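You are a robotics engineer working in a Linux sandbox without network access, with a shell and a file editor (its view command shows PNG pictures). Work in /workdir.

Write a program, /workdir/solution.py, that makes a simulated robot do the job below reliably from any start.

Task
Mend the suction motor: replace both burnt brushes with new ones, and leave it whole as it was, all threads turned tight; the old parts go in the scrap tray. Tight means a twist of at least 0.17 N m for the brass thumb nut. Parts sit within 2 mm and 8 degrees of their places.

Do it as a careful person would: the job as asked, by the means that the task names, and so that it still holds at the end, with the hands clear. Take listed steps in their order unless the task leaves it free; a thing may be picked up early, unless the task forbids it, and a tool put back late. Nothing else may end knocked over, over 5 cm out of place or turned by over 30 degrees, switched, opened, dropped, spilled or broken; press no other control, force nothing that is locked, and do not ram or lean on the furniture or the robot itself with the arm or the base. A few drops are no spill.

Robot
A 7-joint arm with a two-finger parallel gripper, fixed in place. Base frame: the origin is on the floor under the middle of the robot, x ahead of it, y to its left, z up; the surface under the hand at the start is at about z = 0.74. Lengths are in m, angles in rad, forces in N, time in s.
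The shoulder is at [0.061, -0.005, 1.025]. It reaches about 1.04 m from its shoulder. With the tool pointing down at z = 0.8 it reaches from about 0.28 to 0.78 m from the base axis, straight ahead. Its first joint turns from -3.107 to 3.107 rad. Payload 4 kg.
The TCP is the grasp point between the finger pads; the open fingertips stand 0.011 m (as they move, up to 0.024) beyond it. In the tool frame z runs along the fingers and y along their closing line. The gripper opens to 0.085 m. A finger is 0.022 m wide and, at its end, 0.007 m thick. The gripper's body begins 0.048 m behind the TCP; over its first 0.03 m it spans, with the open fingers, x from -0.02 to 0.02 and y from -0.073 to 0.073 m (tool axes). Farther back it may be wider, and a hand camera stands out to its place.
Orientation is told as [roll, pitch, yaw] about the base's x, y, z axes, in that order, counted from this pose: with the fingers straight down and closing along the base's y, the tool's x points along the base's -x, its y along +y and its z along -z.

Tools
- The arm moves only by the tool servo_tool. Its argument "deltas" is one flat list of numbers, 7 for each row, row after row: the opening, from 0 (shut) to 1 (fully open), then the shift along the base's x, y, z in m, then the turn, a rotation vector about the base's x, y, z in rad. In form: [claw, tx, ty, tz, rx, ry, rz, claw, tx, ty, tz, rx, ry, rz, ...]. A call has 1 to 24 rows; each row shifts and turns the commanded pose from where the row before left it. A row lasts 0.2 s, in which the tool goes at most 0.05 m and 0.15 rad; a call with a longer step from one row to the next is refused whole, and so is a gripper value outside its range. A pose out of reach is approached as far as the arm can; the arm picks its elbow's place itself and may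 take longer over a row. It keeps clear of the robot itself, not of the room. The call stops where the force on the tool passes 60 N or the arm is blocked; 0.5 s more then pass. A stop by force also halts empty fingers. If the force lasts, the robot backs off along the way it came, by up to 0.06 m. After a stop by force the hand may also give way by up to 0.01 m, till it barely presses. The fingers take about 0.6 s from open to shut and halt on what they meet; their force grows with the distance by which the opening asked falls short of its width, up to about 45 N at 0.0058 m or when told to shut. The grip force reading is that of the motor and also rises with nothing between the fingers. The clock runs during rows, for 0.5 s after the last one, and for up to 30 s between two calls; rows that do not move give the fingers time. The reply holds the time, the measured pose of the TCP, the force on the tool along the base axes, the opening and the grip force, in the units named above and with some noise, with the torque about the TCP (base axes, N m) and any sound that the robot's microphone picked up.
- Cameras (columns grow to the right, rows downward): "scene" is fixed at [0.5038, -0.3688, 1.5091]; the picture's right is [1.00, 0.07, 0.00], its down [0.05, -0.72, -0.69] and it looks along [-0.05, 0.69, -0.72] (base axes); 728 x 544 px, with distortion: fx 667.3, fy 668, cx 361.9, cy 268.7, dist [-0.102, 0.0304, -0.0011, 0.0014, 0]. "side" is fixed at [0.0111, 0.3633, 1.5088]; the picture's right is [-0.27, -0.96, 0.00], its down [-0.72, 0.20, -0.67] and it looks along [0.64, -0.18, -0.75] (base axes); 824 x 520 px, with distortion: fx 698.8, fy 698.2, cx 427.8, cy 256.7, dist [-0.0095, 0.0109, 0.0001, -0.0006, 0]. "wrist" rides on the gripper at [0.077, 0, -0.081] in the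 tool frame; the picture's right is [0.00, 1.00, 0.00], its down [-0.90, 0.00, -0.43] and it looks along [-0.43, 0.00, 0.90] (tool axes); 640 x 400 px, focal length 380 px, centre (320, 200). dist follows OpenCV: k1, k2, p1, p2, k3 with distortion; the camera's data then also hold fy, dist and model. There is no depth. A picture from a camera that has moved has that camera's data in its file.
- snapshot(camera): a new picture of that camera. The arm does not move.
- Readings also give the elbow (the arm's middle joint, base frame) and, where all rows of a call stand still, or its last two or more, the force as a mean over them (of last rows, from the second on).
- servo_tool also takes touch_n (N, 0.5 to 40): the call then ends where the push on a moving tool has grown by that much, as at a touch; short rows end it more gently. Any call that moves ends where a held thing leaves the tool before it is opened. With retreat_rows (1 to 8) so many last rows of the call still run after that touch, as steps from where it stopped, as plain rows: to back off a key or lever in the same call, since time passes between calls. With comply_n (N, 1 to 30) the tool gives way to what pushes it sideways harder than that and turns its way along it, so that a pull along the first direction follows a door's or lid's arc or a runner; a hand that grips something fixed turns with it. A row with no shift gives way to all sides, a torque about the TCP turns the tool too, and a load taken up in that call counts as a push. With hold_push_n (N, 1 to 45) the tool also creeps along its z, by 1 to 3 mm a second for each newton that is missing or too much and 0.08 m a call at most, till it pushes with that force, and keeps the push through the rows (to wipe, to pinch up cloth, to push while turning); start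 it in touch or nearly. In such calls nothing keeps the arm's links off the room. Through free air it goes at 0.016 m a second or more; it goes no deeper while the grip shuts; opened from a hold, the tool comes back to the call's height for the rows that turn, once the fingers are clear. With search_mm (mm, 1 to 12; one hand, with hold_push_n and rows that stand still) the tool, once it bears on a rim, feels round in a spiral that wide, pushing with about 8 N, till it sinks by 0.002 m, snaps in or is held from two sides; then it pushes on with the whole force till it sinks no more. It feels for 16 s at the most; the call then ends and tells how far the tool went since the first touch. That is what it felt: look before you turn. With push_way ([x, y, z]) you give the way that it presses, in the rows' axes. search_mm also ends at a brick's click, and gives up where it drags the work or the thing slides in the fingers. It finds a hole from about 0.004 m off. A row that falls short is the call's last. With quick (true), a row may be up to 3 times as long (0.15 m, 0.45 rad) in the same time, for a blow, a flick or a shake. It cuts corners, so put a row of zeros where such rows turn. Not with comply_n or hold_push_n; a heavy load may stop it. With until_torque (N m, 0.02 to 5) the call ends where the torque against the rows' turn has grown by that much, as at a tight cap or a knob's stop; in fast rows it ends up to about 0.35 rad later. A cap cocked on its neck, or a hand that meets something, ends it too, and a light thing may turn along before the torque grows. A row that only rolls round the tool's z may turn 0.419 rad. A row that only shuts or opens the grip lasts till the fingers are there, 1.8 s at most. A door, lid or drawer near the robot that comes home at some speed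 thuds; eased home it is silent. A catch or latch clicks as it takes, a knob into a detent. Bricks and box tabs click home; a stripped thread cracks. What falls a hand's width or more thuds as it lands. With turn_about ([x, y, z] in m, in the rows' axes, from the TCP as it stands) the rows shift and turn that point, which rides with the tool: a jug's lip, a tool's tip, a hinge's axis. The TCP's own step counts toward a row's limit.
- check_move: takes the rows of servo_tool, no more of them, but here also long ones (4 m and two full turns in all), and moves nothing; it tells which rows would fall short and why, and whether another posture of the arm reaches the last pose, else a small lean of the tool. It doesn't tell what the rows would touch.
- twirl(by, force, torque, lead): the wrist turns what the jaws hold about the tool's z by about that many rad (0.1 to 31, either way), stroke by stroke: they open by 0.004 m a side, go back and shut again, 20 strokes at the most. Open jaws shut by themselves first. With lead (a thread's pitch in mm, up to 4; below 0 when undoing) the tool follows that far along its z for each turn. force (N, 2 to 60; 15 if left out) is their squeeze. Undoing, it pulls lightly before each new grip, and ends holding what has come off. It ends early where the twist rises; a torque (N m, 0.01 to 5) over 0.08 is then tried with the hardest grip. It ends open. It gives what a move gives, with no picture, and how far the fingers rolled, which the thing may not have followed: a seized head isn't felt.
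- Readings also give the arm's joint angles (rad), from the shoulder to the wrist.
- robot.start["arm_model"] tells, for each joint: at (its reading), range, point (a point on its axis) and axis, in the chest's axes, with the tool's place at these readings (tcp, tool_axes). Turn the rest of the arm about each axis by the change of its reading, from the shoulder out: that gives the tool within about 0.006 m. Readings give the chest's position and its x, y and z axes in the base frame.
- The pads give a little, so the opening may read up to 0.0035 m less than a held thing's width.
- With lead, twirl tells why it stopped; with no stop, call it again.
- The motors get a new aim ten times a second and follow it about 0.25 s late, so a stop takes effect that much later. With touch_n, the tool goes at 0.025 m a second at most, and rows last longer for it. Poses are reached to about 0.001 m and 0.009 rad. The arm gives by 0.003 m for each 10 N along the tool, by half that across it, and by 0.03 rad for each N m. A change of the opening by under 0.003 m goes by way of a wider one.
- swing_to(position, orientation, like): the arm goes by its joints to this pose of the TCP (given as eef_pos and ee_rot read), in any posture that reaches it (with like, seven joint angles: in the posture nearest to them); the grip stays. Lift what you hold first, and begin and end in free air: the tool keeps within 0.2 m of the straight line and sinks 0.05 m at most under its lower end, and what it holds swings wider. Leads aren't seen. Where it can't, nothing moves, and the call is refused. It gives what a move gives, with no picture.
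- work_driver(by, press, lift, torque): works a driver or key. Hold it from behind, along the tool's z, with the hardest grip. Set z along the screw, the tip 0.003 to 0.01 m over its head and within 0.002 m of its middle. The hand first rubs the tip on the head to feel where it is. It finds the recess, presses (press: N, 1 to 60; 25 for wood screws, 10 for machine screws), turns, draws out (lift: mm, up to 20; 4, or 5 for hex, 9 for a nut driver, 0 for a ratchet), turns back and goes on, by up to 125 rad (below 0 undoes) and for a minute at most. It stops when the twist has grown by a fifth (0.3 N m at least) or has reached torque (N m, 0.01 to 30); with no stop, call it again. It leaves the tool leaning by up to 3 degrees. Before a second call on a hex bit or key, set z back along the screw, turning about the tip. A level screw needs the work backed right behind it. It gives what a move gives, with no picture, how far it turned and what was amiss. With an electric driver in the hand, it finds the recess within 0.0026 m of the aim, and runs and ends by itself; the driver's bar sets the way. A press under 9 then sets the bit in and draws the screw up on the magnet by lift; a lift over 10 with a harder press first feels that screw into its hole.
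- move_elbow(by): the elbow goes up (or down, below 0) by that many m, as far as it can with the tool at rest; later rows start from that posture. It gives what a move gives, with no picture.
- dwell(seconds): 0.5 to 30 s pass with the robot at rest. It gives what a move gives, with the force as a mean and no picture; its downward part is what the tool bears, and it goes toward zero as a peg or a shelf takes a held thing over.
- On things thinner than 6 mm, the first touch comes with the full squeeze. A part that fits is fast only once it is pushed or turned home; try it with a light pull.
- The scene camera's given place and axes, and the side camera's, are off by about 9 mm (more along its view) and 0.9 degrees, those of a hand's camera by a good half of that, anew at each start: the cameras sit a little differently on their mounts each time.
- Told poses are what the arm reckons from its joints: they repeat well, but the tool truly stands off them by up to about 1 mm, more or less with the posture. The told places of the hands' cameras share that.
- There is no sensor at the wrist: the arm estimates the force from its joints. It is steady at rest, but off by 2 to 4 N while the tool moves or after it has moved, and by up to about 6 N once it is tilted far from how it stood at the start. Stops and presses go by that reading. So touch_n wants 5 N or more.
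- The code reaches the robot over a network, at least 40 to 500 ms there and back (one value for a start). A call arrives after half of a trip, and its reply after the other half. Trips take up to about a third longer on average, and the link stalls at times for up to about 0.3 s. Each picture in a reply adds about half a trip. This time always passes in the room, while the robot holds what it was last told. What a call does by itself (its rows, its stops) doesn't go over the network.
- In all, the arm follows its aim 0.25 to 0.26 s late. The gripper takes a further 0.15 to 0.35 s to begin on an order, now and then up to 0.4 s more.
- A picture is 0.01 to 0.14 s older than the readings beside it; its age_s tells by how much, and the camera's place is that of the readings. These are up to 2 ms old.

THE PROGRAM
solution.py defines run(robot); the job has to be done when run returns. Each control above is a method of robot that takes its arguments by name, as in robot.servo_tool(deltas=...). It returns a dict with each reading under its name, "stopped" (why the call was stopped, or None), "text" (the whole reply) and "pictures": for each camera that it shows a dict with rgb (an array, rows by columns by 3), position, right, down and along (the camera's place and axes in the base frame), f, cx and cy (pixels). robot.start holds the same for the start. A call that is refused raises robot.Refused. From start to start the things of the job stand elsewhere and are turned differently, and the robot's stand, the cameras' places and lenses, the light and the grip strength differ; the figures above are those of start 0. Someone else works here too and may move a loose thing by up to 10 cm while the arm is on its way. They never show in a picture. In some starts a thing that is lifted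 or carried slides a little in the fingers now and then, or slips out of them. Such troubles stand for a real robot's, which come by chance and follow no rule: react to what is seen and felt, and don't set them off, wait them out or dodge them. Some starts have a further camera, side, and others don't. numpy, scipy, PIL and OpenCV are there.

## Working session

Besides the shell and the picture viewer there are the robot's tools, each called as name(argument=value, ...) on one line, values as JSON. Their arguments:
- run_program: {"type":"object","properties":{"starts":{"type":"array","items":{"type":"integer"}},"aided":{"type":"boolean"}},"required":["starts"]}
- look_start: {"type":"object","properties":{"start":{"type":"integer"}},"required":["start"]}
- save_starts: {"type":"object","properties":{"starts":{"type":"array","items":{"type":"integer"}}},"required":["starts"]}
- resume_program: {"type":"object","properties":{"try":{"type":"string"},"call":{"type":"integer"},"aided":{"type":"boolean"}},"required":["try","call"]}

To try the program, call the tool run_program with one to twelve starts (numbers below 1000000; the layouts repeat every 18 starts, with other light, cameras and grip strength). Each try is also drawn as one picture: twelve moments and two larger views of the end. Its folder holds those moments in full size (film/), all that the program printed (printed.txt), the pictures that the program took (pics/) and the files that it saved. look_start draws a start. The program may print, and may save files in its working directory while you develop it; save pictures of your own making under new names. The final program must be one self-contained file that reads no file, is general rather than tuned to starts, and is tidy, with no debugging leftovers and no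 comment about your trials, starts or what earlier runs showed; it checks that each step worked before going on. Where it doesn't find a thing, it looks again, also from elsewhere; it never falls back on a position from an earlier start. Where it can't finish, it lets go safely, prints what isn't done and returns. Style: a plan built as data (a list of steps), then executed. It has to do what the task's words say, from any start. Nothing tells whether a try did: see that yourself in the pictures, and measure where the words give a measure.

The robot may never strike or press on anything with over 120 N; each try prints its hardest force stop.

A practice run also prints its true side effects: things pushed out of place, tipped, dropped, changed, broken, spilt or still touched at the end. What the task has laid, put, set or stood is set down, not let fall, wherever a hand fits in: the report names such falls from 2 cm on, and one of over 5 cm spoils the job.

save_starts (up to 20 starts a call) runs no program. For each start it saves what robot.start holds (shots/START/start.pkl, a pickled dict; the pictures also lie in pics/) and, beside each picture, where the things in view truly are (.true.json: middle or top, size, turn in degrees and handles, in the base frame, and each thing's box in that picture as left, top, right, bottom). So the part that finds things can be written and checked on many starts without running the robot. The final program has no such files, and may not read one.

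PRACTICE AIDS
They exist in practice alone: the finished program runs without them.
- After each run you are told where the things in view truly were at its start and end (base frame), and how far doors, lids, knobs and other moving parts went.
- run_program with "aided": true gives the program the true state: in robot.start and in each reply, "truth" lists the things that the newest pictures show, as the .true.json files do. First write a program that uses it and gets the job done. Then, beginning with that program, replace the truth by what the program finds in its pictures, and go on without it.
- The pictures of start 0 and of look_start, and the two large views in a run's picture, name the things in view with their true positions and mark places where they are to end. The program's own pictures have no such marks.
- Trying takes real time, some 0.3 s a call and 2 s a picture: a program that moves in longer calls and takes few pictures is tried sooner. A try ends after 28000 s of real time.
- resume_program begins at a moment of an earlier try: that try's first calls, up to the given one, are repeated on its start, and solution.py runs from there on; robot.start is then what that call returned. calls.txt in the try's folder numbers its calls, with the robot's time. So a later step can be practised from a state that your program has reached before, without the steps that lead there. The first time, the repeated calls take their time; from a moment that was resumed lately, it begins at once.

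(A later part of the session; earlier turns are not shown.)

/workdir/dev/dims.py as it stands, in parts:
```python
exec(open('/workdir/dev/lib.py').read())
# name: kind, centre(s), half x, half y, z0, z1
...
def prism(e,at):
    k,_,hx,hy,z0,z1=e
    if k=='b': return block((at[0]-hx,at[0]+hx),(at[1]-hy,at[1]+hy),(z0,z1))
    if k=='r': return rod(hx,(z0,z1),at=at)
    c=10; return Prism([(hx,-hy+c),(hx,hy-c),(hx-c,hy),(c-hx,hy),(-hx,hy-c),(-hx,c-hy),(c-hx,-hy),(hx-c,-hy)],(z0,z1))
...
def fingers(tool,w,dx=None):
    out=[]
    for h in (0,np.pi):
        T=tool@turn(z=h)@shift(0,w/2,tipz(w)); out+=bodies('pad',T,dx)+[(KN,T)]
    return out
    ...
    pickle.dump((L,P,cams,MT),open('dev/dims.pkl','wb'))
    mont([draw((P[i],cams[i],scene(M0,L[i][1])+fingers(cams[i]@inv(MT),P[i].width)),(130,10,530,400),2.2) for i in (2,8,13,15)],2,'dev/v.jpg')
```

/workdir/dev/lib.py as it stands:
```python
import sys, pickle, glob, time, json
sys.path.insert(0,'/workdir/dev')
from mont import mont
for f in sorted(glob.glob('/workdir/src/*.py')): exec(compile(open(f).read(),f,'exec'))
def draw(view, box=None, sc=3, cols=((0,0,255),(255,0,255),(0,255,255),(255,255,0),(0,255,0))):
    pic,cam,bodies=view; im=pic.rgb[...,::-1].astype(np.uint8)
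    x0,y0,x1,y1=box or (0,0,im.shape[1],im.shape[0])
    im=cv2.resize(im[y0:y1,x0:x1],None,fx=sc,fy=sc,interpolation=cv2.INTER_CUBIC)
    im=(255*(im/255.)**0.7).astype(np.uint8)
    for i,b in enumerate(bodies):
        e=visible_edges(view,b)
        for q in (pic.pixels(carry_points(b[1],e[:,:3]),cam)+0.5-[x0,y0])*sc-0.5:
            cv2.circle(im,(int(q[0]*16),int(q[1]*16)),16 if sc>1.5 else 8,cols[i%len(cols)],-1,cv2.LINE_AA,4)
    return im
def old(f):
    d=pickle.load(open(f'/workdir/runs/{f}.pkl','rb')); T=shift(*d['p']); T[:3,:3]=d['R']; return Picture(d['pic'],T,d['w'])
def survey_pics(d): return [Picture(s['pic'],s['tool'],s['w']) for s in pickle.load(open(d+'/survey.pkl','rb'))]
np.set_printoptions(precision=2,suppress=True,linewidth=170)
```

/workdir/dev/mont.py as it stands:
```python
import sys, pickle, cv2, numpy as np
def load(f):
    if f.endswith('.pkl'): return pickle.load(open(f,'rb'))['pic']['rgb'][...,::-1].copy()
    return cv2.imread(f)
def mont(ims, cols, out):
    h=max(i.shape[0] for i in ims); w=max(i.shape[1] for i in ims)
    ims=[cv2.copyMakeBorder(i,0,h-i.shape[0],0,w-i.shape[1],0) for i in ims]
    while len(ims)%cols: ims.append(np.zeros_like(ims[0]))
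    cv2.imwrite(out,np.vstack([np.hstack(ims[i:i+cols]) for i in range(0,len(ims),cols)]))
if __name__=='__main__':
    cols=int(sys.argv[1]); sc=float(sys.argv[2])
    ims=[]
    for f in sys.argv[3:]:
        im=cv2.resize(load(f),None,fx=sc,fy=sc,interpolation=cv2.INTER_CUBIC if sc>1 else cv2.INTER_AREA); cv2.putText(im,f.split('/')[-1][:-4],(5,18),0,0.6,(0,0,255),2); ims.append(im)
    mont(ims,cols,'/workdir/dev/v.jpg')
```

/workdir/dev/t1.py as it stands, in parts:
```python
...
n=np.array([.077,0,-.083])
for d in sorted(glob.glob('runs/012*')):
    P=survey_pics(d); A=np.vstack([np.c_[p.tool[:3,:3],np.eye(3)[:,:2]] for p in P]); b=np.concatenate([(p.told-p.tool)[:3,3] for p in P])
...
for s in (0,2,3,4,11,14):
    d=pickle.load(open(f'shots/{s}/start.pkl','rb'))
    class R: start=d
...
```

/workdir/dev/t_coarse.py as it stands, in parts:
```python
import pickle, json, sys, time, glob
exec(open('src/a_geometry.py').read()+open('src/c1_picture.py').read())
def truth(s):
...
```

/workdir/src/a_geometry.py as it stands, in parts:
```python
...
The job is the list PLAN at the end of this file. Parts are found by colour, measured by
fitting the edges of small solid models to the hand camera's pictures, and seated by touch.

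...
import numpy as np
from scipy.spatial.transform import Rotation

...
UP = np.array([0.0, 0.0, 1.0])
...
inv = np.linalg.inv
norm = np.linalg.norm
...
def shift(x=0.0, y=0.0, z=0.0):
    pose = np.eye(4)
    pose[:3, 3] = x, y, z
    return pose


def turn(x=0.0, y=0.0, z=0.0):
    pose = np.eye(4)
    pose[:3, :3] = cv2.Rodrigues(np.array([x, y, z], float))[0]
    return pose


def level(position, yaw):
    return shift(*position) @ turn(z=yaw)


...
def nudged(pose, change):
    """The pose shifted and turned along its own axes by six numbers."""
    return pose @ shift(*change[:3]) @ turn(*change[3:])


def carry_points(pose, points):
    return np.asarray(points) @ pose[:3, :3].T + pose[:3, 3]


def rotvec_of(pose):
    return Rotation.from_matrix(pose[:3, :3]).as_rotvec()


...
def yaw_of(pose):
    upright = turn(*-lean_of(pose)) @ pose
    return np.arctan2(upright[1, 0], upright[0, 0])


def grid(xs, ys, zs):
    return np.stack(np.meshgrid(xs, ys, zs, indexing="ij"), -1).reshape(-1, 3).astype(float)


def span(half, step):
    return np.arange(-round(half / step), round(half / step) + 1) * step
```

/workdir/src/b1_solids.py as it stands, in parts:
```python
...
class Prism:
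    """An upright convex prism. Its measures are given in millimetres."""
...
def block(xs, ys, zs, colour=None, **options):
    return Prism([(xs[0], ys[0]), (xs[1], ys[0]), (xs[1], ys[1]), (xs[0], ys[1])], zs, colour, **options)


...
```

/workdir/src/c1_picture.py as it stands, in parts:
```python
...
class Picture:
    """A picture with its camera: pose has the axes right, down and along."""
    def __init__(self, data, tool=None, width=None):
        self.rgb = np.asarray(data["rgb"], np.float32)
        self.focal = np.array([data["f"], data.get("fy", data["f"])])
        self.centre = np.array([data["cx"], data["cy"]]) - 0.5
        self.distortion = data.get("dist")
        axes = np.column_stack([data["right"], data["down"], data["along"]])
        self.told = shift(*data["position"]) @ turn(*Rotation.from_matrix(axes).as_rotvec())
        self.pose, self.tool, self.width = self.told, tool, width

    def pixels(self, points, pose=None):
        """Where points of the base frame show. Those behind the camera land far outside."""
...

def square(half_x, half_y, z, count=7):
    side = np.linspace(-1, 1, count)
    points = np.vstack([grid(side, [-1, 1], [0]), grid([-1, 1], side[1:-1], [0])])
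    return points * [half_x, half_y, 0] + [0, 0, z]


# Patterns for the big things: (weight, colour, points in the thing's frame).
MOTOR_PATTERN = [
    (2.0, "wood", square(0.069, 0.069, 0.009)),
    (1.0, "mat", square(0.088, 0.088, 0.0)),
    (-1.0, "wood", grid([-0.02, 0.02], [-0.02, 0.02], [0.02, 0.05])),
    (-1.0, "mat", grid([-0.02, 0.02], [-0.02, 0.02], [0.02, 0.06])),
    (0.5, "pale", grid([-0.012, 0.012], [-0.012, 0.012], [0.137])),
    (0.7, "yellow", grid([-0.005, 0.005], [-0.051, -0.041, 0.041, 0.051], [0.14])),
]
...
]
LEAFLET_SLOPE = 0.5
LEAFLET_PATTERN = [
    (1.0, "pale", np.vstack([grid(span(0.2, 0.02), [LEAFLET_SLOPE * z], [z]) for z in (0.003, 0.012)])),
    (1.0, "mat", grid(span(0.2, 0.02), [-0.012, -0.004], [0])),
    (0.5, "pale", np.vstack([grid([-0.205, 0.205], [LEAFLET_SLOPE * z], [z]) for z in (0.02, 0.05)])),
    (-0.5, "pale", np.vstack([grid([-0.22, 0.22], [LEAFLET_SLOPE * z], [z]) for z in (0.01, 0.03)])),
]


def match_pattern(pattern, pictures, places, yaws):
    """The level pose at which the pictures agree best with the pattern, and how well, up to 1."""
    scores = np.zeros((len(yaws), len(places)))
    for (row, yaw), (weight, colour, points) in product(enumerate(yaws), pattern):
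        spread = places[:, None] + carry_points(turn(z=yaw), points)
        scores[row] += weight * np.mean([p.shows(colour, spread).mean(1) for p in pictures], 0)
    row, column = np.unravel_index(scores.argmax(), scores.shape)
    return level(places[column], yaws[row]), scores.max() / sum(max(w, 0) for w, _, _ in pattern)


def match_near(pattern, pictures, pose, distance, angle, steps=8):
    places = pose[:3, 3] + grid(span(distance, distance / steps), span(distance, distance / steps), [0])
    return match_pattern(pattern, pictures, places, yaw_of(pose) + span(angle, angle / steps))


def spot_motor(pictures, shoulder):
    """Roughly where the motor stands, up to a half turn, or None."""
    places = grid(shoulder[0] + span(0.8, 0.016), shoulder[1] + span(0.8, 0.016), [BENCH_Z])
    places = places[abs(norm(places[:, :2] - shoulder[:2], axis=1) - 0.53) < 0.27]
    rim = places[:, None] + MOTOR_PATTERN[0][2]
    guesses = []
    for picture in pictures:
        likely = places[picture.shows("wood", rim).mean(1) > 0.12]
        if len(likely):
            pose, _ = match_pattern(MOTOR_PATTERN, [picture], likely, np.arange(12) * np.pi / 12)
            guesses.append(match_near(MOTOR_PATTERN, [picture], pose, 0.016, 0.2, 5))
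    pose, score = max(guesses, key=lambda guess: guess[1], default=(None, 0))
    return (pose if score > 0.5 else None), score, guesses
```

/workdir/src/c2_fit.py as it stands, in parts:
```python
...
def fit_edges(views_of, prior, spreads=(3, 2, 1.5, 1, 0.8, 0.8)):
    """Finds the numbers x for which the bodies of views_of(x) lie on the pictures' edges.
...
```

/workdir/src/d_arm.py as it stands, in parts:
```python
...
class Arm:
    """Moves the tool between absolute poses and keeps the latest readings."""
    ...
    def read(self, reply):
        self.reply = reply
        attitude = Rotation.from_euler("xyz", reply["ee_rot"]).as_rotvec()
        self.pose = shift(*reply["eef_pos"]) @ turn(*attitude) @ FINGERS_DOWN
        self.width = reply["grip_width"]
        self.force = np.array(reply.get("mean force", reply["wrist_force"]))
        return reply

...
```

```bash
cd /workdir; cat > src/b2_shapes.py <<'EOF'
BOARD = [block((-75, 75), (-75, 85), (0.5, 8.5)),
         *(rod(3.5, (9.0, 9.3), at=at) for at in product((-65, 65), (-65, 75))),
         block((16, 70), (28, 77), (8, 46), traced=False),
         block((-69, 69), (-14, 14), (8, 26), traced=False),
         block((-14, 14), (-69, 69), (8, 26), traced=False)]
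MOTOR = [rod(55, (9, 48), traced=False),
         rod(57.2, (34, 43.5)),
         Prism([(32, -28), (32, 28), (22, 38), (-22, 38), (-32, 28), (-32, -28), (-22, -38), (22, -38)],
               (48.5, 79)),
         rod(28, (79, 86), traced=False),
         block((-52.4, 52.4), (-14, 14), (90, 94)),
         block((13.6, 52.6), (-10.5, 10.5), (94, 99)),
         block((-52.6, -13.6), (-10.5, 10.5), (94, 99)),
         rod(12, (94, 109.3)),
         rod(4, (109.3, 145.7)),
         *(rod(6.2, (48, 111), at=(0, y)) for y in (-46, 46)),
         *(rod(2.85, (111, 130), at=(0, y)) for y in (-46, 46))]
TRAY = [block((-55, 55), (-50, 50), (0, 28), traced=False)]
TRAY_FLOOR = 0.004
LEAFLET = [block((-210, 210), (0, 100), (0, 297), traced=False)]
LEAFLET_LEAN = 0.47

PAD = [block((-11, 11), (0.3, 7.0), (-39.5, -2.0))]
FINGER = [block((-7.5, 7.5), (7, 14), (-40, -11), traced=False),
          block((-19.5, 19.5), (2, 21), (-62, -40), traced=False),
          block((-14, 14), (20, 39), (-64, -45), traced=False)]
PALM = [block((-20, 20), (-36, 36), (-80, -36)),
        block((-14, 14), (-56, 56), (-60, -40)),
        block((-14, 14), (-66, 66), (-84, -56)),
        rod(40, (-142, -66)),
        rod(47, (-330, -120)),
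        block((-66, -30), (-22, 22), (-122, -76)),
        block((30, 106), (-23, 23), (-118, -70)),
        block((20, 100), (-48, 48), (-185, -140))]
CAMERA_MOUNT = shift(0.077, 0.0, -0.082) @ turn(y=-0.4425) @ turn(z=np.pi / 2)


def finger_bodies(tool, width, traced=False):
    """The two fingers. Their tips swing forward on a link as they shut."""
    tip = np.sqrt(0.0575 ** 2 - (width / 2 - 0.0057) ** 2) - 0.033
    pad = PAD if traced else [block((-11.7, 11.7), (-0.3, 7.8), (-40, -1), traced=False)]
    return [(pad + FINGER, tool @ turn(z=half) @ shift(0, width / 2, tip)) for half in (0, np.pi)]


@dataclass(eq=False)
class Kind:
    """What all parts of one sort have in common."""
    prisms: list
    width: float         # between the pads
    grip_height: float   # of the fingertips over the part's underside
    travel: float        # from its seat up to where it is clear of what guides it
    symmetry: int        # how many turns about its axis look alike; 0 if it is round
    rests: list          # the ways in which it can lie on the bench, upright first

    @cached_property
    def corners(self):
        return np.vstack([prism.corners for prism in self.prisms])

    @cached_property
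    def radius(self):
        return norm(self.corners[:, :2], axis=1).max()

    @cached_property
    def middle(self):
        return UP * self.corners[:, 2].max() / 2

    def resting(self, pose, floor):
        """The pose, raised or lowered till the part lies on the floor."""
        return shift(z=floor - carry_points(pose, self.corners)[:, 2].min()) @ pose


ON_ANY_SIDE = [turn(x=quarter * np.pi / 2) for quarter in (0, 1, -1, 2)]
FAN = Kind([rod(29.2, (0, 1.8), "pale"), rod(27, (1.8, 7), "pale", traced=False), rod(9, (1.8, 24.7), "pale")],
           0.018, 0.0135, 0.017, 0, [turn(), turn(y=2.43)])
NUT = Kind([rod(6.6, (0, 15.5), "brass"), rod(11.35, (15.5, 26.7), "brass"), rod(3.05, (26.7, 27), "dark")],
           0.0227, 0.015, 0.017, 0, [turn(), turn(y=1.27), turn(y=np.pi / 2), turn(y=np.pi)])
BRACKET = Kind([block((-43, 43), (-9, 9), (0, 5), "pale"), block((-7.8, 7.8), (-40, 40), (0, 5), "pale"),
                *(rod(9.5, (0, 5.2), "pale", at=(0, y)) for y in (-46, 46)),
                *(rod(4, (5.2, 5.25), at=(0, y)) for y in (-46, 46)),
                rod(14, (5, 18.5), "pale"), rod(10.4, (18.5, 19.2), "red")],
               0.0268, 0.0075, 0.037, 2, [turn(), turn(y=2.68)])
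NEW_BRUSH = Kind([block((-16, 16), (-7, 7), (0, 16), "blue"), block((-20, -16), (-4.3, 4.3), (6, 15), "dark"),
                  block((-15, 16.2), (-3.3, 3.3), (16, 16.3), "brass")],
                 0.0139, 0.0082, 0.006, 1, ON_ANY_SIDE + [turn(y=np.pi / 2)])
OLD_BRUSH = Kind([block((-16, 16), (-7, 7), (0, 16), "dark")], 0.0139, 0.0082, 0.006, 2, ON_ANY_SIDE[:2])


EOF
python3 - <<'EOF'
s=open('src/c1_picture.py').read()
s=s.replace('''def square(half_x, half_y, z, count=7):
    side = np.linspace(-1, 1, count)
    points = np.vstack([grid(side, [-1, 1], [0]), grid([-1, 1], side[1:-1], [0])])
    return points * [half_x, half_y, 0] + [0, 0, z]
''','''def square(half_x, half_y, z, count=7):
    side = np.linspace(-1, 1, count)
    points = np.vstack([grid(side, [-1, 1], [0]), grid([-1, 1], side[1:-1], [0])])
    return points * [half_x, half_y, 0] + [0, 0, z]


def on_leaflet(xs, ups):
    return carry_points(turn(x=-LEAFLET_LEAN), grid(xs, [0], ups))
''')
s=s.replace('square(0.069, 0.069, 0.009)','square(0.069, 0.074, 0.009) + [0, 0.005, 0]').replace('square(0.088, 0.088, 0.0)','square(0.084, 0.089, 0.005) + [0, 0.005, 0]')
s=s.replace('''    (0.7, "yellow", grid''','''    (0.3, "pale", grid([0.04, 0.05, 0.06], [0.05, 0.06], [0.035])),
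    (0.7, "yellow", grid''')
a=s.index('LEAFLET_SLOPE = 0.5'); b=s.index('def match_pattern')
s=s[:a]+'''LEAFLET_PATTERN = [
    (1.0, "pale", on_leaflet(span(0.2, 0.02), [0.004, 0.013])),
    (1.0, "mat", grid(span(0.2, 0.02), [-0.012, -0.004], [0])),
    (0.5, "pale", on_leaflet([-0.205, 0.205], [0.02, 0.05])),
    (-0.5, "pale", on_leaflet([-0.22, 0.22], [0.005, 0.02])),
]


'''+s[b:]
s=s.replace('np.arange(12) * np.pi / 12','np.arange(24) * np.pi / 12').replace('return (pose if score > 0.5 else None), score, guesses','return pose if score > 0.5 else None').replace('stands, up to a half turn, or None','stands, or None')
s=s.replace('''        self.told = shift(*data["position"]) @ turn(*Rotation.from_matrix(axes).as_rotvec())
        self.pose, self.tool, self.width = self.told, tool, width
''','''        self.pose = shift(*data["position"]) @ turn(*Rotation.from_matrix(axes).as_rotvec())
        self.tool, self.width = tool, width
''')
open('src/c1_picture.py','w').write(s)
s=open('src/a_geometry.py').read()
s=s.replace("from scipy.spatial.transform","from scipy.optimize import least_squares\nfrom scipy.spatial.transform")
open('src/a_geometry.py','w').write(s)
EOF
cat > src/c3_calibrate.py <<'EOF'
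def pivoted(pose, change, height):
    """The pose nudged about the point at this height on its axis."""
    return nudged(pose @ shift(z=height), change) @ shift(z=-height)


def fit_stack(picture, pose, stack, prior, spreads):
    """Fits bodies that are fixed to each other, as one. Returns the pose and the edges' support."""
    def views_of(x):
        moved = pivoted(pose, x, 0.1)
        return [(picture, picture.pose, [(prisms, moved @ seat) for prisms, seat in stack]
                 + finger_bodies(picture.tool, picture.width))]
    change, support = fit_edges(views_of, prior, spreads)
    return pivoted(pose, change, 0.1), np.mean(support[0][:len(stack)])


def calibrate(pictures, motor, stack):
    """Finds the hand camera's true mount and the motor's pose from pictures taken all round it.

    Each picture is fitted alone, which gives a first mount; then all are fitted together with
    the finger pads. Returns the mount, the motor's pose and the edges' support.
    """
    marks = grid([-0.05, 0.05], [-0.05, 0.05], [0.03, 0.13])
    seen = []
    for picture in pictures:
        picture.pose = picture.tool @ CAMERA_MOUNT
        guess, _ = match_near(MOTOR_PATTERN, [picture], motor, 0.03, 0.1, 10)
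        pose, _ = max((fit_stack(picture, guess @ shift(z=rise), stack, [0.005] * 3 + [0.012, 0.012, 0.04],
                                 (6, 5, 4, 3, 2, 1.5, 1, 1)) for rise in (-0.006, 0, 0.006)),
                      key=lambda fit: fit[1])
        seen.append(carry_points(inv(picture.pose) @ pose, marks))

    def misses(x):
        camera, places = nudged(CAMERA_MOUNT, x[:6]), carry_points(motor @ level(x[6:9], x[9]), marks)
        gaps = [carry_points(p.tool @ camera, points) - places for p, points in zip(pictures, seen)]
        return np.r_[np.ravel(gaps) / 0.001, x[:6] / 0.01, x[8] / 0.0005]
    first = least_squares(misses, np.zeros(10), loss="soft_l1").x
    mount, motor = nudged(CAMERA_MOUNT, first[:6]), motor @ level(first[6:9], first[9])

    def views_of(x):
        views, stands = [], motor @ level(x[6:9], x[9])
        for picture, slack in zip(pictures, x[10:].reshape(-1, 6)):
            tool = nudged(picture.tool, slack)
            views.append((picture, tool @ nudged(mount, x[:6]),
                          [(prisms, stands @ seat) for prisms, seat in stack]
                          + finger_bodies(tool, picture.width, traced=TRACE)))
        return views
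    prior = [0.003] * 3 + [0.01] * 3 + [0.003, 0.003, ZP, 0.02] + ([0.0003] * 3 + [0.001] * 3) * len(pictures)
    x, support = fit_edges(views_of, prior, (4, 3, 2, 1.5, 1, 0.8, 0.8))
    return nudged(mount, x[:6]), motor @ level(x[6:9], x[9]), np.mean(support)

TRACE=True; ZP=0.002

EOF
cat > dev/t2.py <<'EOF'
exec(open('/workdir/dev/lib.py').read())
STACK=[(BOARD,shift()),(MOTOR,shift()),(BRACKET.prisms,shift(z=.111)),(NUT.prisms,shift(0,.046,.116)),(NUT.prisms,shift(0,-.046,.116)),(FAN.prisms,shift(z=.131))]
ims=[]
for d in sorted(glob.glob('runs/012*')):
    s=d.split('start')[1]; st=pickle.load(open(f'shots/{s}/start.pkl','rb')); P=survey_pics(d)
    M=spot_motor([Picture(p) for p in st['pictures'].values()],np.array([.06,0,1.025]))
    M,sc=match_pattern(MOTOR_PATTERN,P[:1],M[:3,3]+grid(span(.05,.006),span(.05,.006),[0]),np.arange(48)*np.pi/24)
    M,sc=match_near(MOTOR_PATTERN,P[:1],M,.008,.12)
    TRACE=False; ZP=0.0001; t=time.time(); mt,M,sup=calibrate(P,M,STACK); e=inv(CAMERA_MOUNT)@mt
    print(s,f'{sc:.2f} {sup:.2f} {time.time()-t:.0f}s',M[:3,3]*1000,np.degrees(yaw_of(M)).round(2),e[:3,3]*1000,rotvec_of(e)*1000)
    def v(x,Q): return [(p,p.tool@mt,[(b[0],b[1]@np.diag([1+x[7]/.011,1+x[8]/.007,1+x[9]/.0395,1])) for b in finger_bodies(nudged(p.tool,x[:6]),p.width,True) for b in [(b[0],b[1]@shift(y=x[6]))]]) for p in Q]
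    x,su=fit_edges(lambda x:v(x,P),[.002]*3+[1e-5]*3+[.001]*4,(4,3,2,1.5,1,1,.8)); print('    pads',x[[0,1,2,6,7,8,9]]*1000,np.mean(su).round(2),'each',np.std([fit_edges(lambda y:v(x+np.r_[y,np.zeros(7)],[p]),[.001]*3,(1.5,1,.8))[0] for p in P],0)*1000)
    if s in('0',): ims.append(draw((P[1],P[1].tool@mt,[([Prism(p.outline*1000,(p.low*1000,p.high*1000)) for p in BOARD[-3:]],M)]),(220,50,420,270),3))
for s,c in ((1,'scene'),(16,'scene')):
    st=pickle.load(open(f'shots/{s}/start.pkl','rb')); p=Picture(st['pictures'][c])
    class R: start=st
    T=Arm(R).pose; q=p.pixels(T[:3,3]).astype(int); fb=[([Prism(p.outline*1000,(p.low*1000,p.high*1000)) for p in b[0]],b[1]) for b in finger_bodies(T,.085,True)]
    x,_=fit_edges(lambda x:[(p,nudged(p.pose,x),finger_bodies(T,.085,True)+[(PALM[4:5],T)])],[.01]*6,(8,6,4,3,2,1))
    ims.append(draw((p,nudged(p.pose,x),[(PALM,T)]+fb),(q[0]-150,0,q[0]+150,q[1]+40),2.1))
mont(ims,3,'dev/v.jpg')
EOF
python3 dev/t2.py
```

```text
0 0.81 0.67 5s [534.93 237.61 739.99] -44.86 [-3.93  2.58 -0.4 ] [ 1.78  5.45 -0.93]
    pads [ 1.67 -0.05 -0.29 -0.47  0.89 -1.8   1.37] 0.82 each [0.01 0.02 0.02]
11 0.80 0.70 5s [ 497.19 -109.75  740.  ] -89.75 [-1.9  -3.27 -4.04] [-8.8  -1.75  3.53]
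    pads [ 1.19 -0.01  0.04 -0.5   0.14 -0.51  1.13] 0.67 each [0.06 0.02 0.04]
14 0.86 0.72 5s [641.01 344.46 739.97] -44.87 [ 4.11  1.66 -4.84] [-3.52 -3.81  7.97]
    pads [ 1.89  0.22  0.02 -0.49  0.95 -1.72  1.33] 0.87 each [0.02 0.01 0.02]
2 0.79 0.68 5s [ 496.73 -159.83  740.01] -90.02 [ 2.8  -1.63  6.84] [ 0.31 -1.81  2.5 ]
    pads [ 1.04  0.08  0.99 -0.12  1.05 -1.8  -0.01] 0.79 each [0.01 0.01 0.02]
3 0.91 0.69 5s [534.82 379.96 739.99] -44.68 [ 0.9   4.63 -6.78] [-1.83  1.    1.78]
    pads [ 1.88  0.07 -0.05 -0.54  0.9  -1.86  1.42] 0.85 each [0.01 0.01 0.02]
4 0.86 0.65 5s [210.04 497.06 740.  ] -0.19 [ 2.42 -1.12 -3.87] [ 5.22 10.73  0.65]
    pads [ 2.01  0.13  0.27 -0.6   0.94 -1.82  1.38] 0.82 each [0.   0.01 0.01]
```

View /workdir/dev/v.jpg

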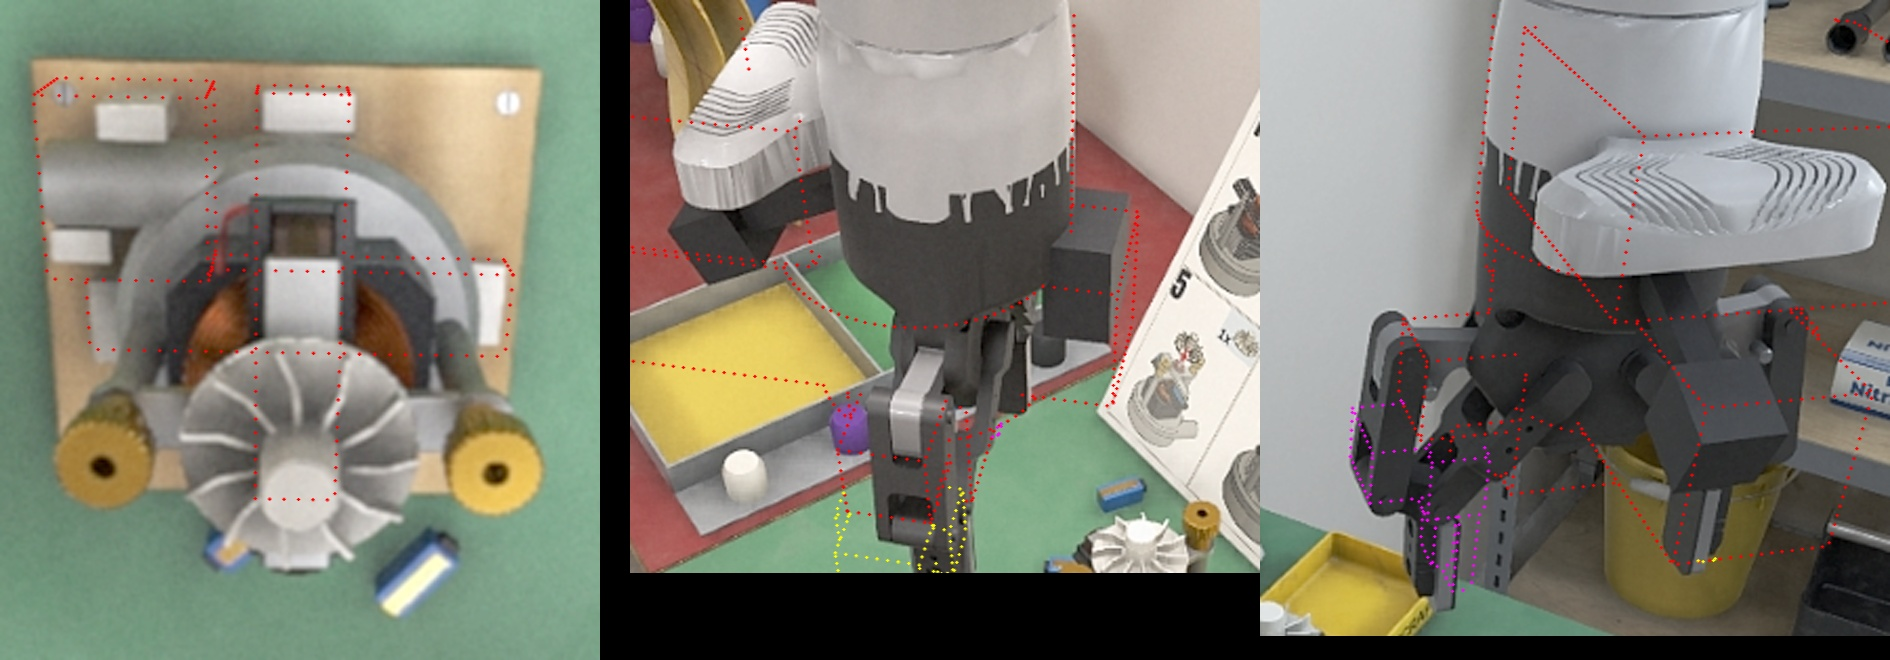

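```bash
cd /workdir; ls; wc -l src/*.py dev/*.py; cat src/a_geometry.py src/b1_solids.py src/b2_shapes.py
```

```text
__pycache__
dev
pics
runs
shots
solution.py
src
start0
   92 src/a_geometry.py
   56 src/b1_solids.py
   87 src/b2_shapes.py
  134 src/c1_picture.py
   75 src/c2_fit.py
   52 src/c3_calibrate.py
  137 src/d_arm.py
   53 dev/base.py
   55 dev/dims.py
   27 dev/dims2.py
   19 dev/e1.py
   24 dev/e2.py
   11 dev/e3.py
   24 dev/e4.py
   43 dev/e5.py
   48 dev/e6.py
   15 dev/e7.py
   18 dev/lib.py
   13 dev/mock0.py
   15 dev/mont.py
   11 dev/t1.py
   20 dev/t2.py
   17 dev/t_coarse.py
 1046 total
"""Replace both brushes of the suction motor.

The job is the list PLAN at the end of this file. Parts are found by colour, measured by
fitting the edges of small solid models to the hand camera's pictures, and seated by touch.

The motor's frame has its origin on the bench under the shaft, x along the brushes and y along
the studs, toward the outlet pipe. A part's frame has its origin in the middle of its underside.
"""
from dataclasses import dataclass
from functools import cached_property
from itertools import product

import cv2
import numpy as np
from scipy.optimize import least_squares
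from scipy.spatial.transform import Rotation

# ------------------------------------------------------------------------------- geometry

BENCH_Z = 0.74
UP = np.array([0.0, 0.0, 1.0])
FINGERS_DOWN = np.diag([-1.0, 1.0, -1.0, 1.0])
inv = np.linalg.inv
norm = np.linalg.norm


class Trouble(Exception):
    """A step did not work out."""


class Dropped(Trouble):
    """The held part has left the fingers."""


def wrap(angle):
    return (angle + np.pi) % (2 * np.pi) - np.pi


def shift(x=0.0, y=0.0, z=0.0):
    pose = np.eye(4)
    pose[:3, 3] = x, y, z
    return pose


def turn(x=0.0, y=0.0, z=0.0):
    pose = np.eye(4)
    pose[:3, :3] = cv2.Rodrigues(np.array([x, y, z], float))[0]
    return pose


def level(position, yaw):
    return shift(*position) @ turn(z=yaw)


def turned_about(pose, point, rotvec):
    return shift(*point) @ turn(*rotvec) @ shift(*-point) @ pose


def nudged(pose, change):
    """The pose shifted and turned along its own axes by six numbers."""
    return pose @ shift(*change[:3]) @ turn(*change[3:])


def carry_points(pose, points):
    return np.asarray(points) @ pose[:3, :3].T + pose[:3, 3]


def rotvec_of(pose):
    return Rotation.from_matrix(pose[:3, :3]).as_rotvec()


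def lean_of(pose):
    """The turn about a level axis that takes the vertical to the pose's z axis."""
    axis = np.cross(UP, pose[:3, 2])
    if norm(axis) < 1e-9:
        return np.array([0.0 if pose[2, 2] > 0 else np.pi, 0.0, 0.0])
    return axis / norm(axis) * np.arctan2(norm(axis), pose[2, 2])


def yaw_of(pose):
    upright = turn(*-lean_of(pose)) @ pose
    return np.arctan2(upright[1, 0], upright[0, 0])


def grid(xs, ys, zs):
    return np.stack(np.meshgrid(xs, ys, zs, indexing="ij"), -1).reshape(-1, 3).astype(float)


def span(half, step):
    return np.arange(-round(half / step), round(half / step) + 1) * step


# --------------------------------------------------------------------------- solid models

class Prism:
    """An upright convex prism. Its measures are given in millimetres."""

    def __init__(self, outline, heights, colour=None, smooth=False, traced=True):
        self.colour, self.smooth, self.traced = colour, smooth, traced
        self.outline = np.array(outline, float) / 1000
        self.low, self.high = np.array(heights, float) / 1000
        sides = np.roll(self.outline, -1, 0) - self.outline
        self.lengths = norm(sides, axis=1)
        self.sides = np.c_[sides / self.lengths[:, None], np.zeros(len(sides))]
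        self.normals = np.vstack([np.cross(self.sides, UP), -UP, UP])
        self.offsets = np.r_[(self.normals[:-2, :2] * self.outline).sum(1), -self.low, self.high]
        self.corners = np.vstack([np.c_[self.outline, np.full(len(sides), z)]
                                  for z in (self.low, self.high)])
        self.middle = self.corners.mean(0)

    def distance(self, points):
        beyond = points @ self.normals.T - self.offsets
        sideways, endways = beyond[..., :-2].max(-1), beyond[..., -2:].max(-1)
        return np.where(np.minimum(sideways, endways) > 0, np.hypot(sideways, endways),
                        np.maximum(sideways, endways))

    def hides(self, points, eye):
        room = self.offsets - 0.0002 - points @ self.normals.T
        rate = (eye - points) @ self.normals.T + 1e-12
        enters = np.where(rate < 0, room / rate, 0).max(1)
        leaves = np.where(rate > 0, room / rate, 1).min(1)
        return np.maximum(enters, 0) < leaves

    def edges(self, eye, spacing):
        """Points along the edges that face the eye, each followed by its edge's direction."""
        facing = self.normals @ eye > self.offsets
        ends = np.cumsum(self.lengths)
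        count = max(int(ends[-1] / spacing), 8)
        along = (np.arange(count) + 0.5) * ends[-1] / count
        side = np.searchsorted(ends, along)
        rim = self.outline[side] + self.sides[side, :2] * (along - (ends - self.lengths)[side])[:, None]
        rows = [np.c_[rim, np.full(count, z), self.sides[side]][facing[side] | end_faces]
                for z, end_faces in ((self.low, facing[-2]), (self.high, facing[-1]))]
        after, before = facing[:-2], np.roll(facing[:-2], 1)
        for corner in self.outline[after ^ before if self.smooth else after | before]:
            rows += [[[*corner, z, *UP]] for z in np.arange(self.low + spacing / 2, self.high, spacing)]
        return np.vstack(rows)


def block(xs, ys, zs, colour=None, **options):
    return Prism([(xs[0], ys[0]), (xs[1], ys[0]), (xs[1], ys[1]), (xs[0], ys[1])], zs, colour, **options)


def rod(radius, zs, colour=None, at=(0, 0), **options):
    angles = np.arange(40) * np.pi / 20
    return Prism(at + radius * np.c_[np.cos(angles), np.sin(angles)], zs, colour, smooth=True, **options)


BOARD = [block((-75, 75), (-75, 85), (0.5, 8.5)),
         *(rod(3.5, (9.0, 9.3), at=at) for at in product((-65, 65), (-65, 75))),
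         block((16, 70), (28, 77), (8, 46), traced=False),
         block((-69, 69), (-14, 14), (8, 26), traced=False),
         block((-14, 14), (-69, 69), (8, 26), traced=False)]
MOTOR = [rod(55, (9, 48), traced=False),
         rod(57.2, (34, 43.5)),
         Prism([(32, -28), (32, 28), (22, 38), (-22, 38), (-32, 28), (-32, -28), (-22, -38), (22, -38)],
               (48.5, 79)),
         rod(28, (79, 86), traced=False),
         block((-52.4, 52.4), (-14, 14), (90, 94)),
         block((13.6, 52.6), (-10.5, 10.5), (94, 99)),
         block((-52.6, -13.6), (-10.5, 10.5), (94, 99)),
         rod(12, (94, 109.3)),
         rod(4, (109.3, 145.7)),
         *(rod(6.2, (48, 111), at=(0, y)) for y in (-46, 46)),
         *(rod(2.85, (111, 130), at=(0, y)) for y in (-46, 46))]
TRAY = [block((-55, 55), (-50, 50), (0, 28), traced=False)]
TRAY_FLOOR = 0.004
LEAFLET = [block((-210, 210), (0, 100), (0, 297), traced=False)]
LEAFLET_LEAN = 0.47

PAD = [block((-11, 11), (0.3, 7.0), (-39.5, -2.0))]
FINGER = [block((-7.5, 7.5), (7, 14), (-40, -11), traced=False),
          block((-19.5, 19.5), (2, 21), (-62, -40), traced=False),
          block((-14, 14), (20, 39), (-64, -45), traced=False)]
PALM = [block((-20, 20), (-36, 36), (-80, -36)),
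        block((-14, 14), (-56, 56), (-60, -40)),
        block((-14, 14), (-66, 66), (-84, -56)),
        rod(40, (-142, -66)),
        rod(47, (-330, -120)),
        block((-66, -30), (-22, 22), (-122, -76)),
        block((30, 106), (-23, 23), (-118, -70)),
        block((20, 100), (-48, 48), (-185, -140))]
CAMERA_MOUNT = shift(0.077, 0.0, -0.082) @ turn(y=-0.4425) @ turn(z=np.pi / 2)


def finger_bodies(tool, width, traced=False):
    """The two fingers. Their tips swing forward on a link as they shut."""
    tip = np.sqrt(0.0575 ** 2 - (width / 2 - 0.0057) ** 2) - 0.033
    pad = PAD if traced else [block((-11.7, 11.7), (-0.3, 7.8), (-40, -1), traced=False)]
    return [(pad + FINGER, tool @ turn(z=half) @ shift(0, width / 2, tip)) for half in (0, np.pi)]


@dataclass(eq=False)
class Kind:
    """What all parts of one sort have in common."""
    prisms: list
    width: float         # between the pads
    grip_height: float   # of the fingertips over the part's underside
    travel: float        # from its seat up to where it is clear of what guides it
    symmetry: int        # how many turns about its axis look alike; 0 if it is round
    rests: list          # the ways in which it can lie on the bench, upright first

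    @cached_property
    def corners(self):
        return np.vstack([prism.corners for prism in self.prisms])

    @cached_property
    def radius(self):
        return norm(self.corners[:, :2], axis=1).max()

    @cached_property
    def middle(self):
        return UP * self.corners[:, 2].max() / 2

    def resting(self, pose, floor):
        """The pose, raised or lowered till the part lies on the floor."""
        return shift(z=floor - carry_points(pose, self.corners)[:, 2].min()) @ pose


ON_ANY_SIDE = [turn(x=quarter * np.pi / 2) for quarter in (0, 1, -1, 2)]
FAN = Kind([rod(29.2, (0, 1.8), "pale"), rod(27, (1.8, 7), "pale", traced=False), rod(9, (1.8, 24.7), "pale")],
           0.018, 0.0135, 0.017, 0, [turn(), turn(y=2.43)])
NUT = Kind([rod(6.6, (0, 15.5), "brass"), rod(11.35, (15.5, 26.7), "brass"), rod(3.05, (26.7, 27), "dark")],
           0.0227, 0.015, 0.017, 0, [turn(), turn(y=1.27), turn(y=np.pi / 2), turn(y=np.pi)])
BRACKET = Kind([block((-43, 43), (-9, 9), (0, 5), "pale"), block((-7.8, 7.8), (-40, 40), (0, 5), "pale"),
                *(rod(9.5, (0, 5.2), "pale", at=(0, y)) for y in (-46, 46)),
                *(rod(4, (5.2, 5.25), at=(0, y)) for y in (-46, 46)),
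                rod(14, (5, 18.5), "pale"), rod(10.4, (18.5, 19.2), "red")],
               0.0268, 0.0075, 0.037, 2, [turn(), turn(y=2.68)])
NEW_BRUSH = Kind([block((-16, 16), (-7, 7), (0, 16), "blue"), block((-20, -16), (-4.3, 4.3), (6, 15), "dark"),
                  block((-15, 16.2), (-3.3, 3.3), (16, 16.3), "brass")],
                 0.0139, 0.0082, 0.006, 1, ON_ANY_SIDE + [turn(y=np.pi / 2)])
OLD_BRUSH = Kind([block((-16, 16), (-7, 7), (0, 16), "dark")], 0.0139, 0.0082, 0.006, 2, ON_ANY_SIDE[:2])
```

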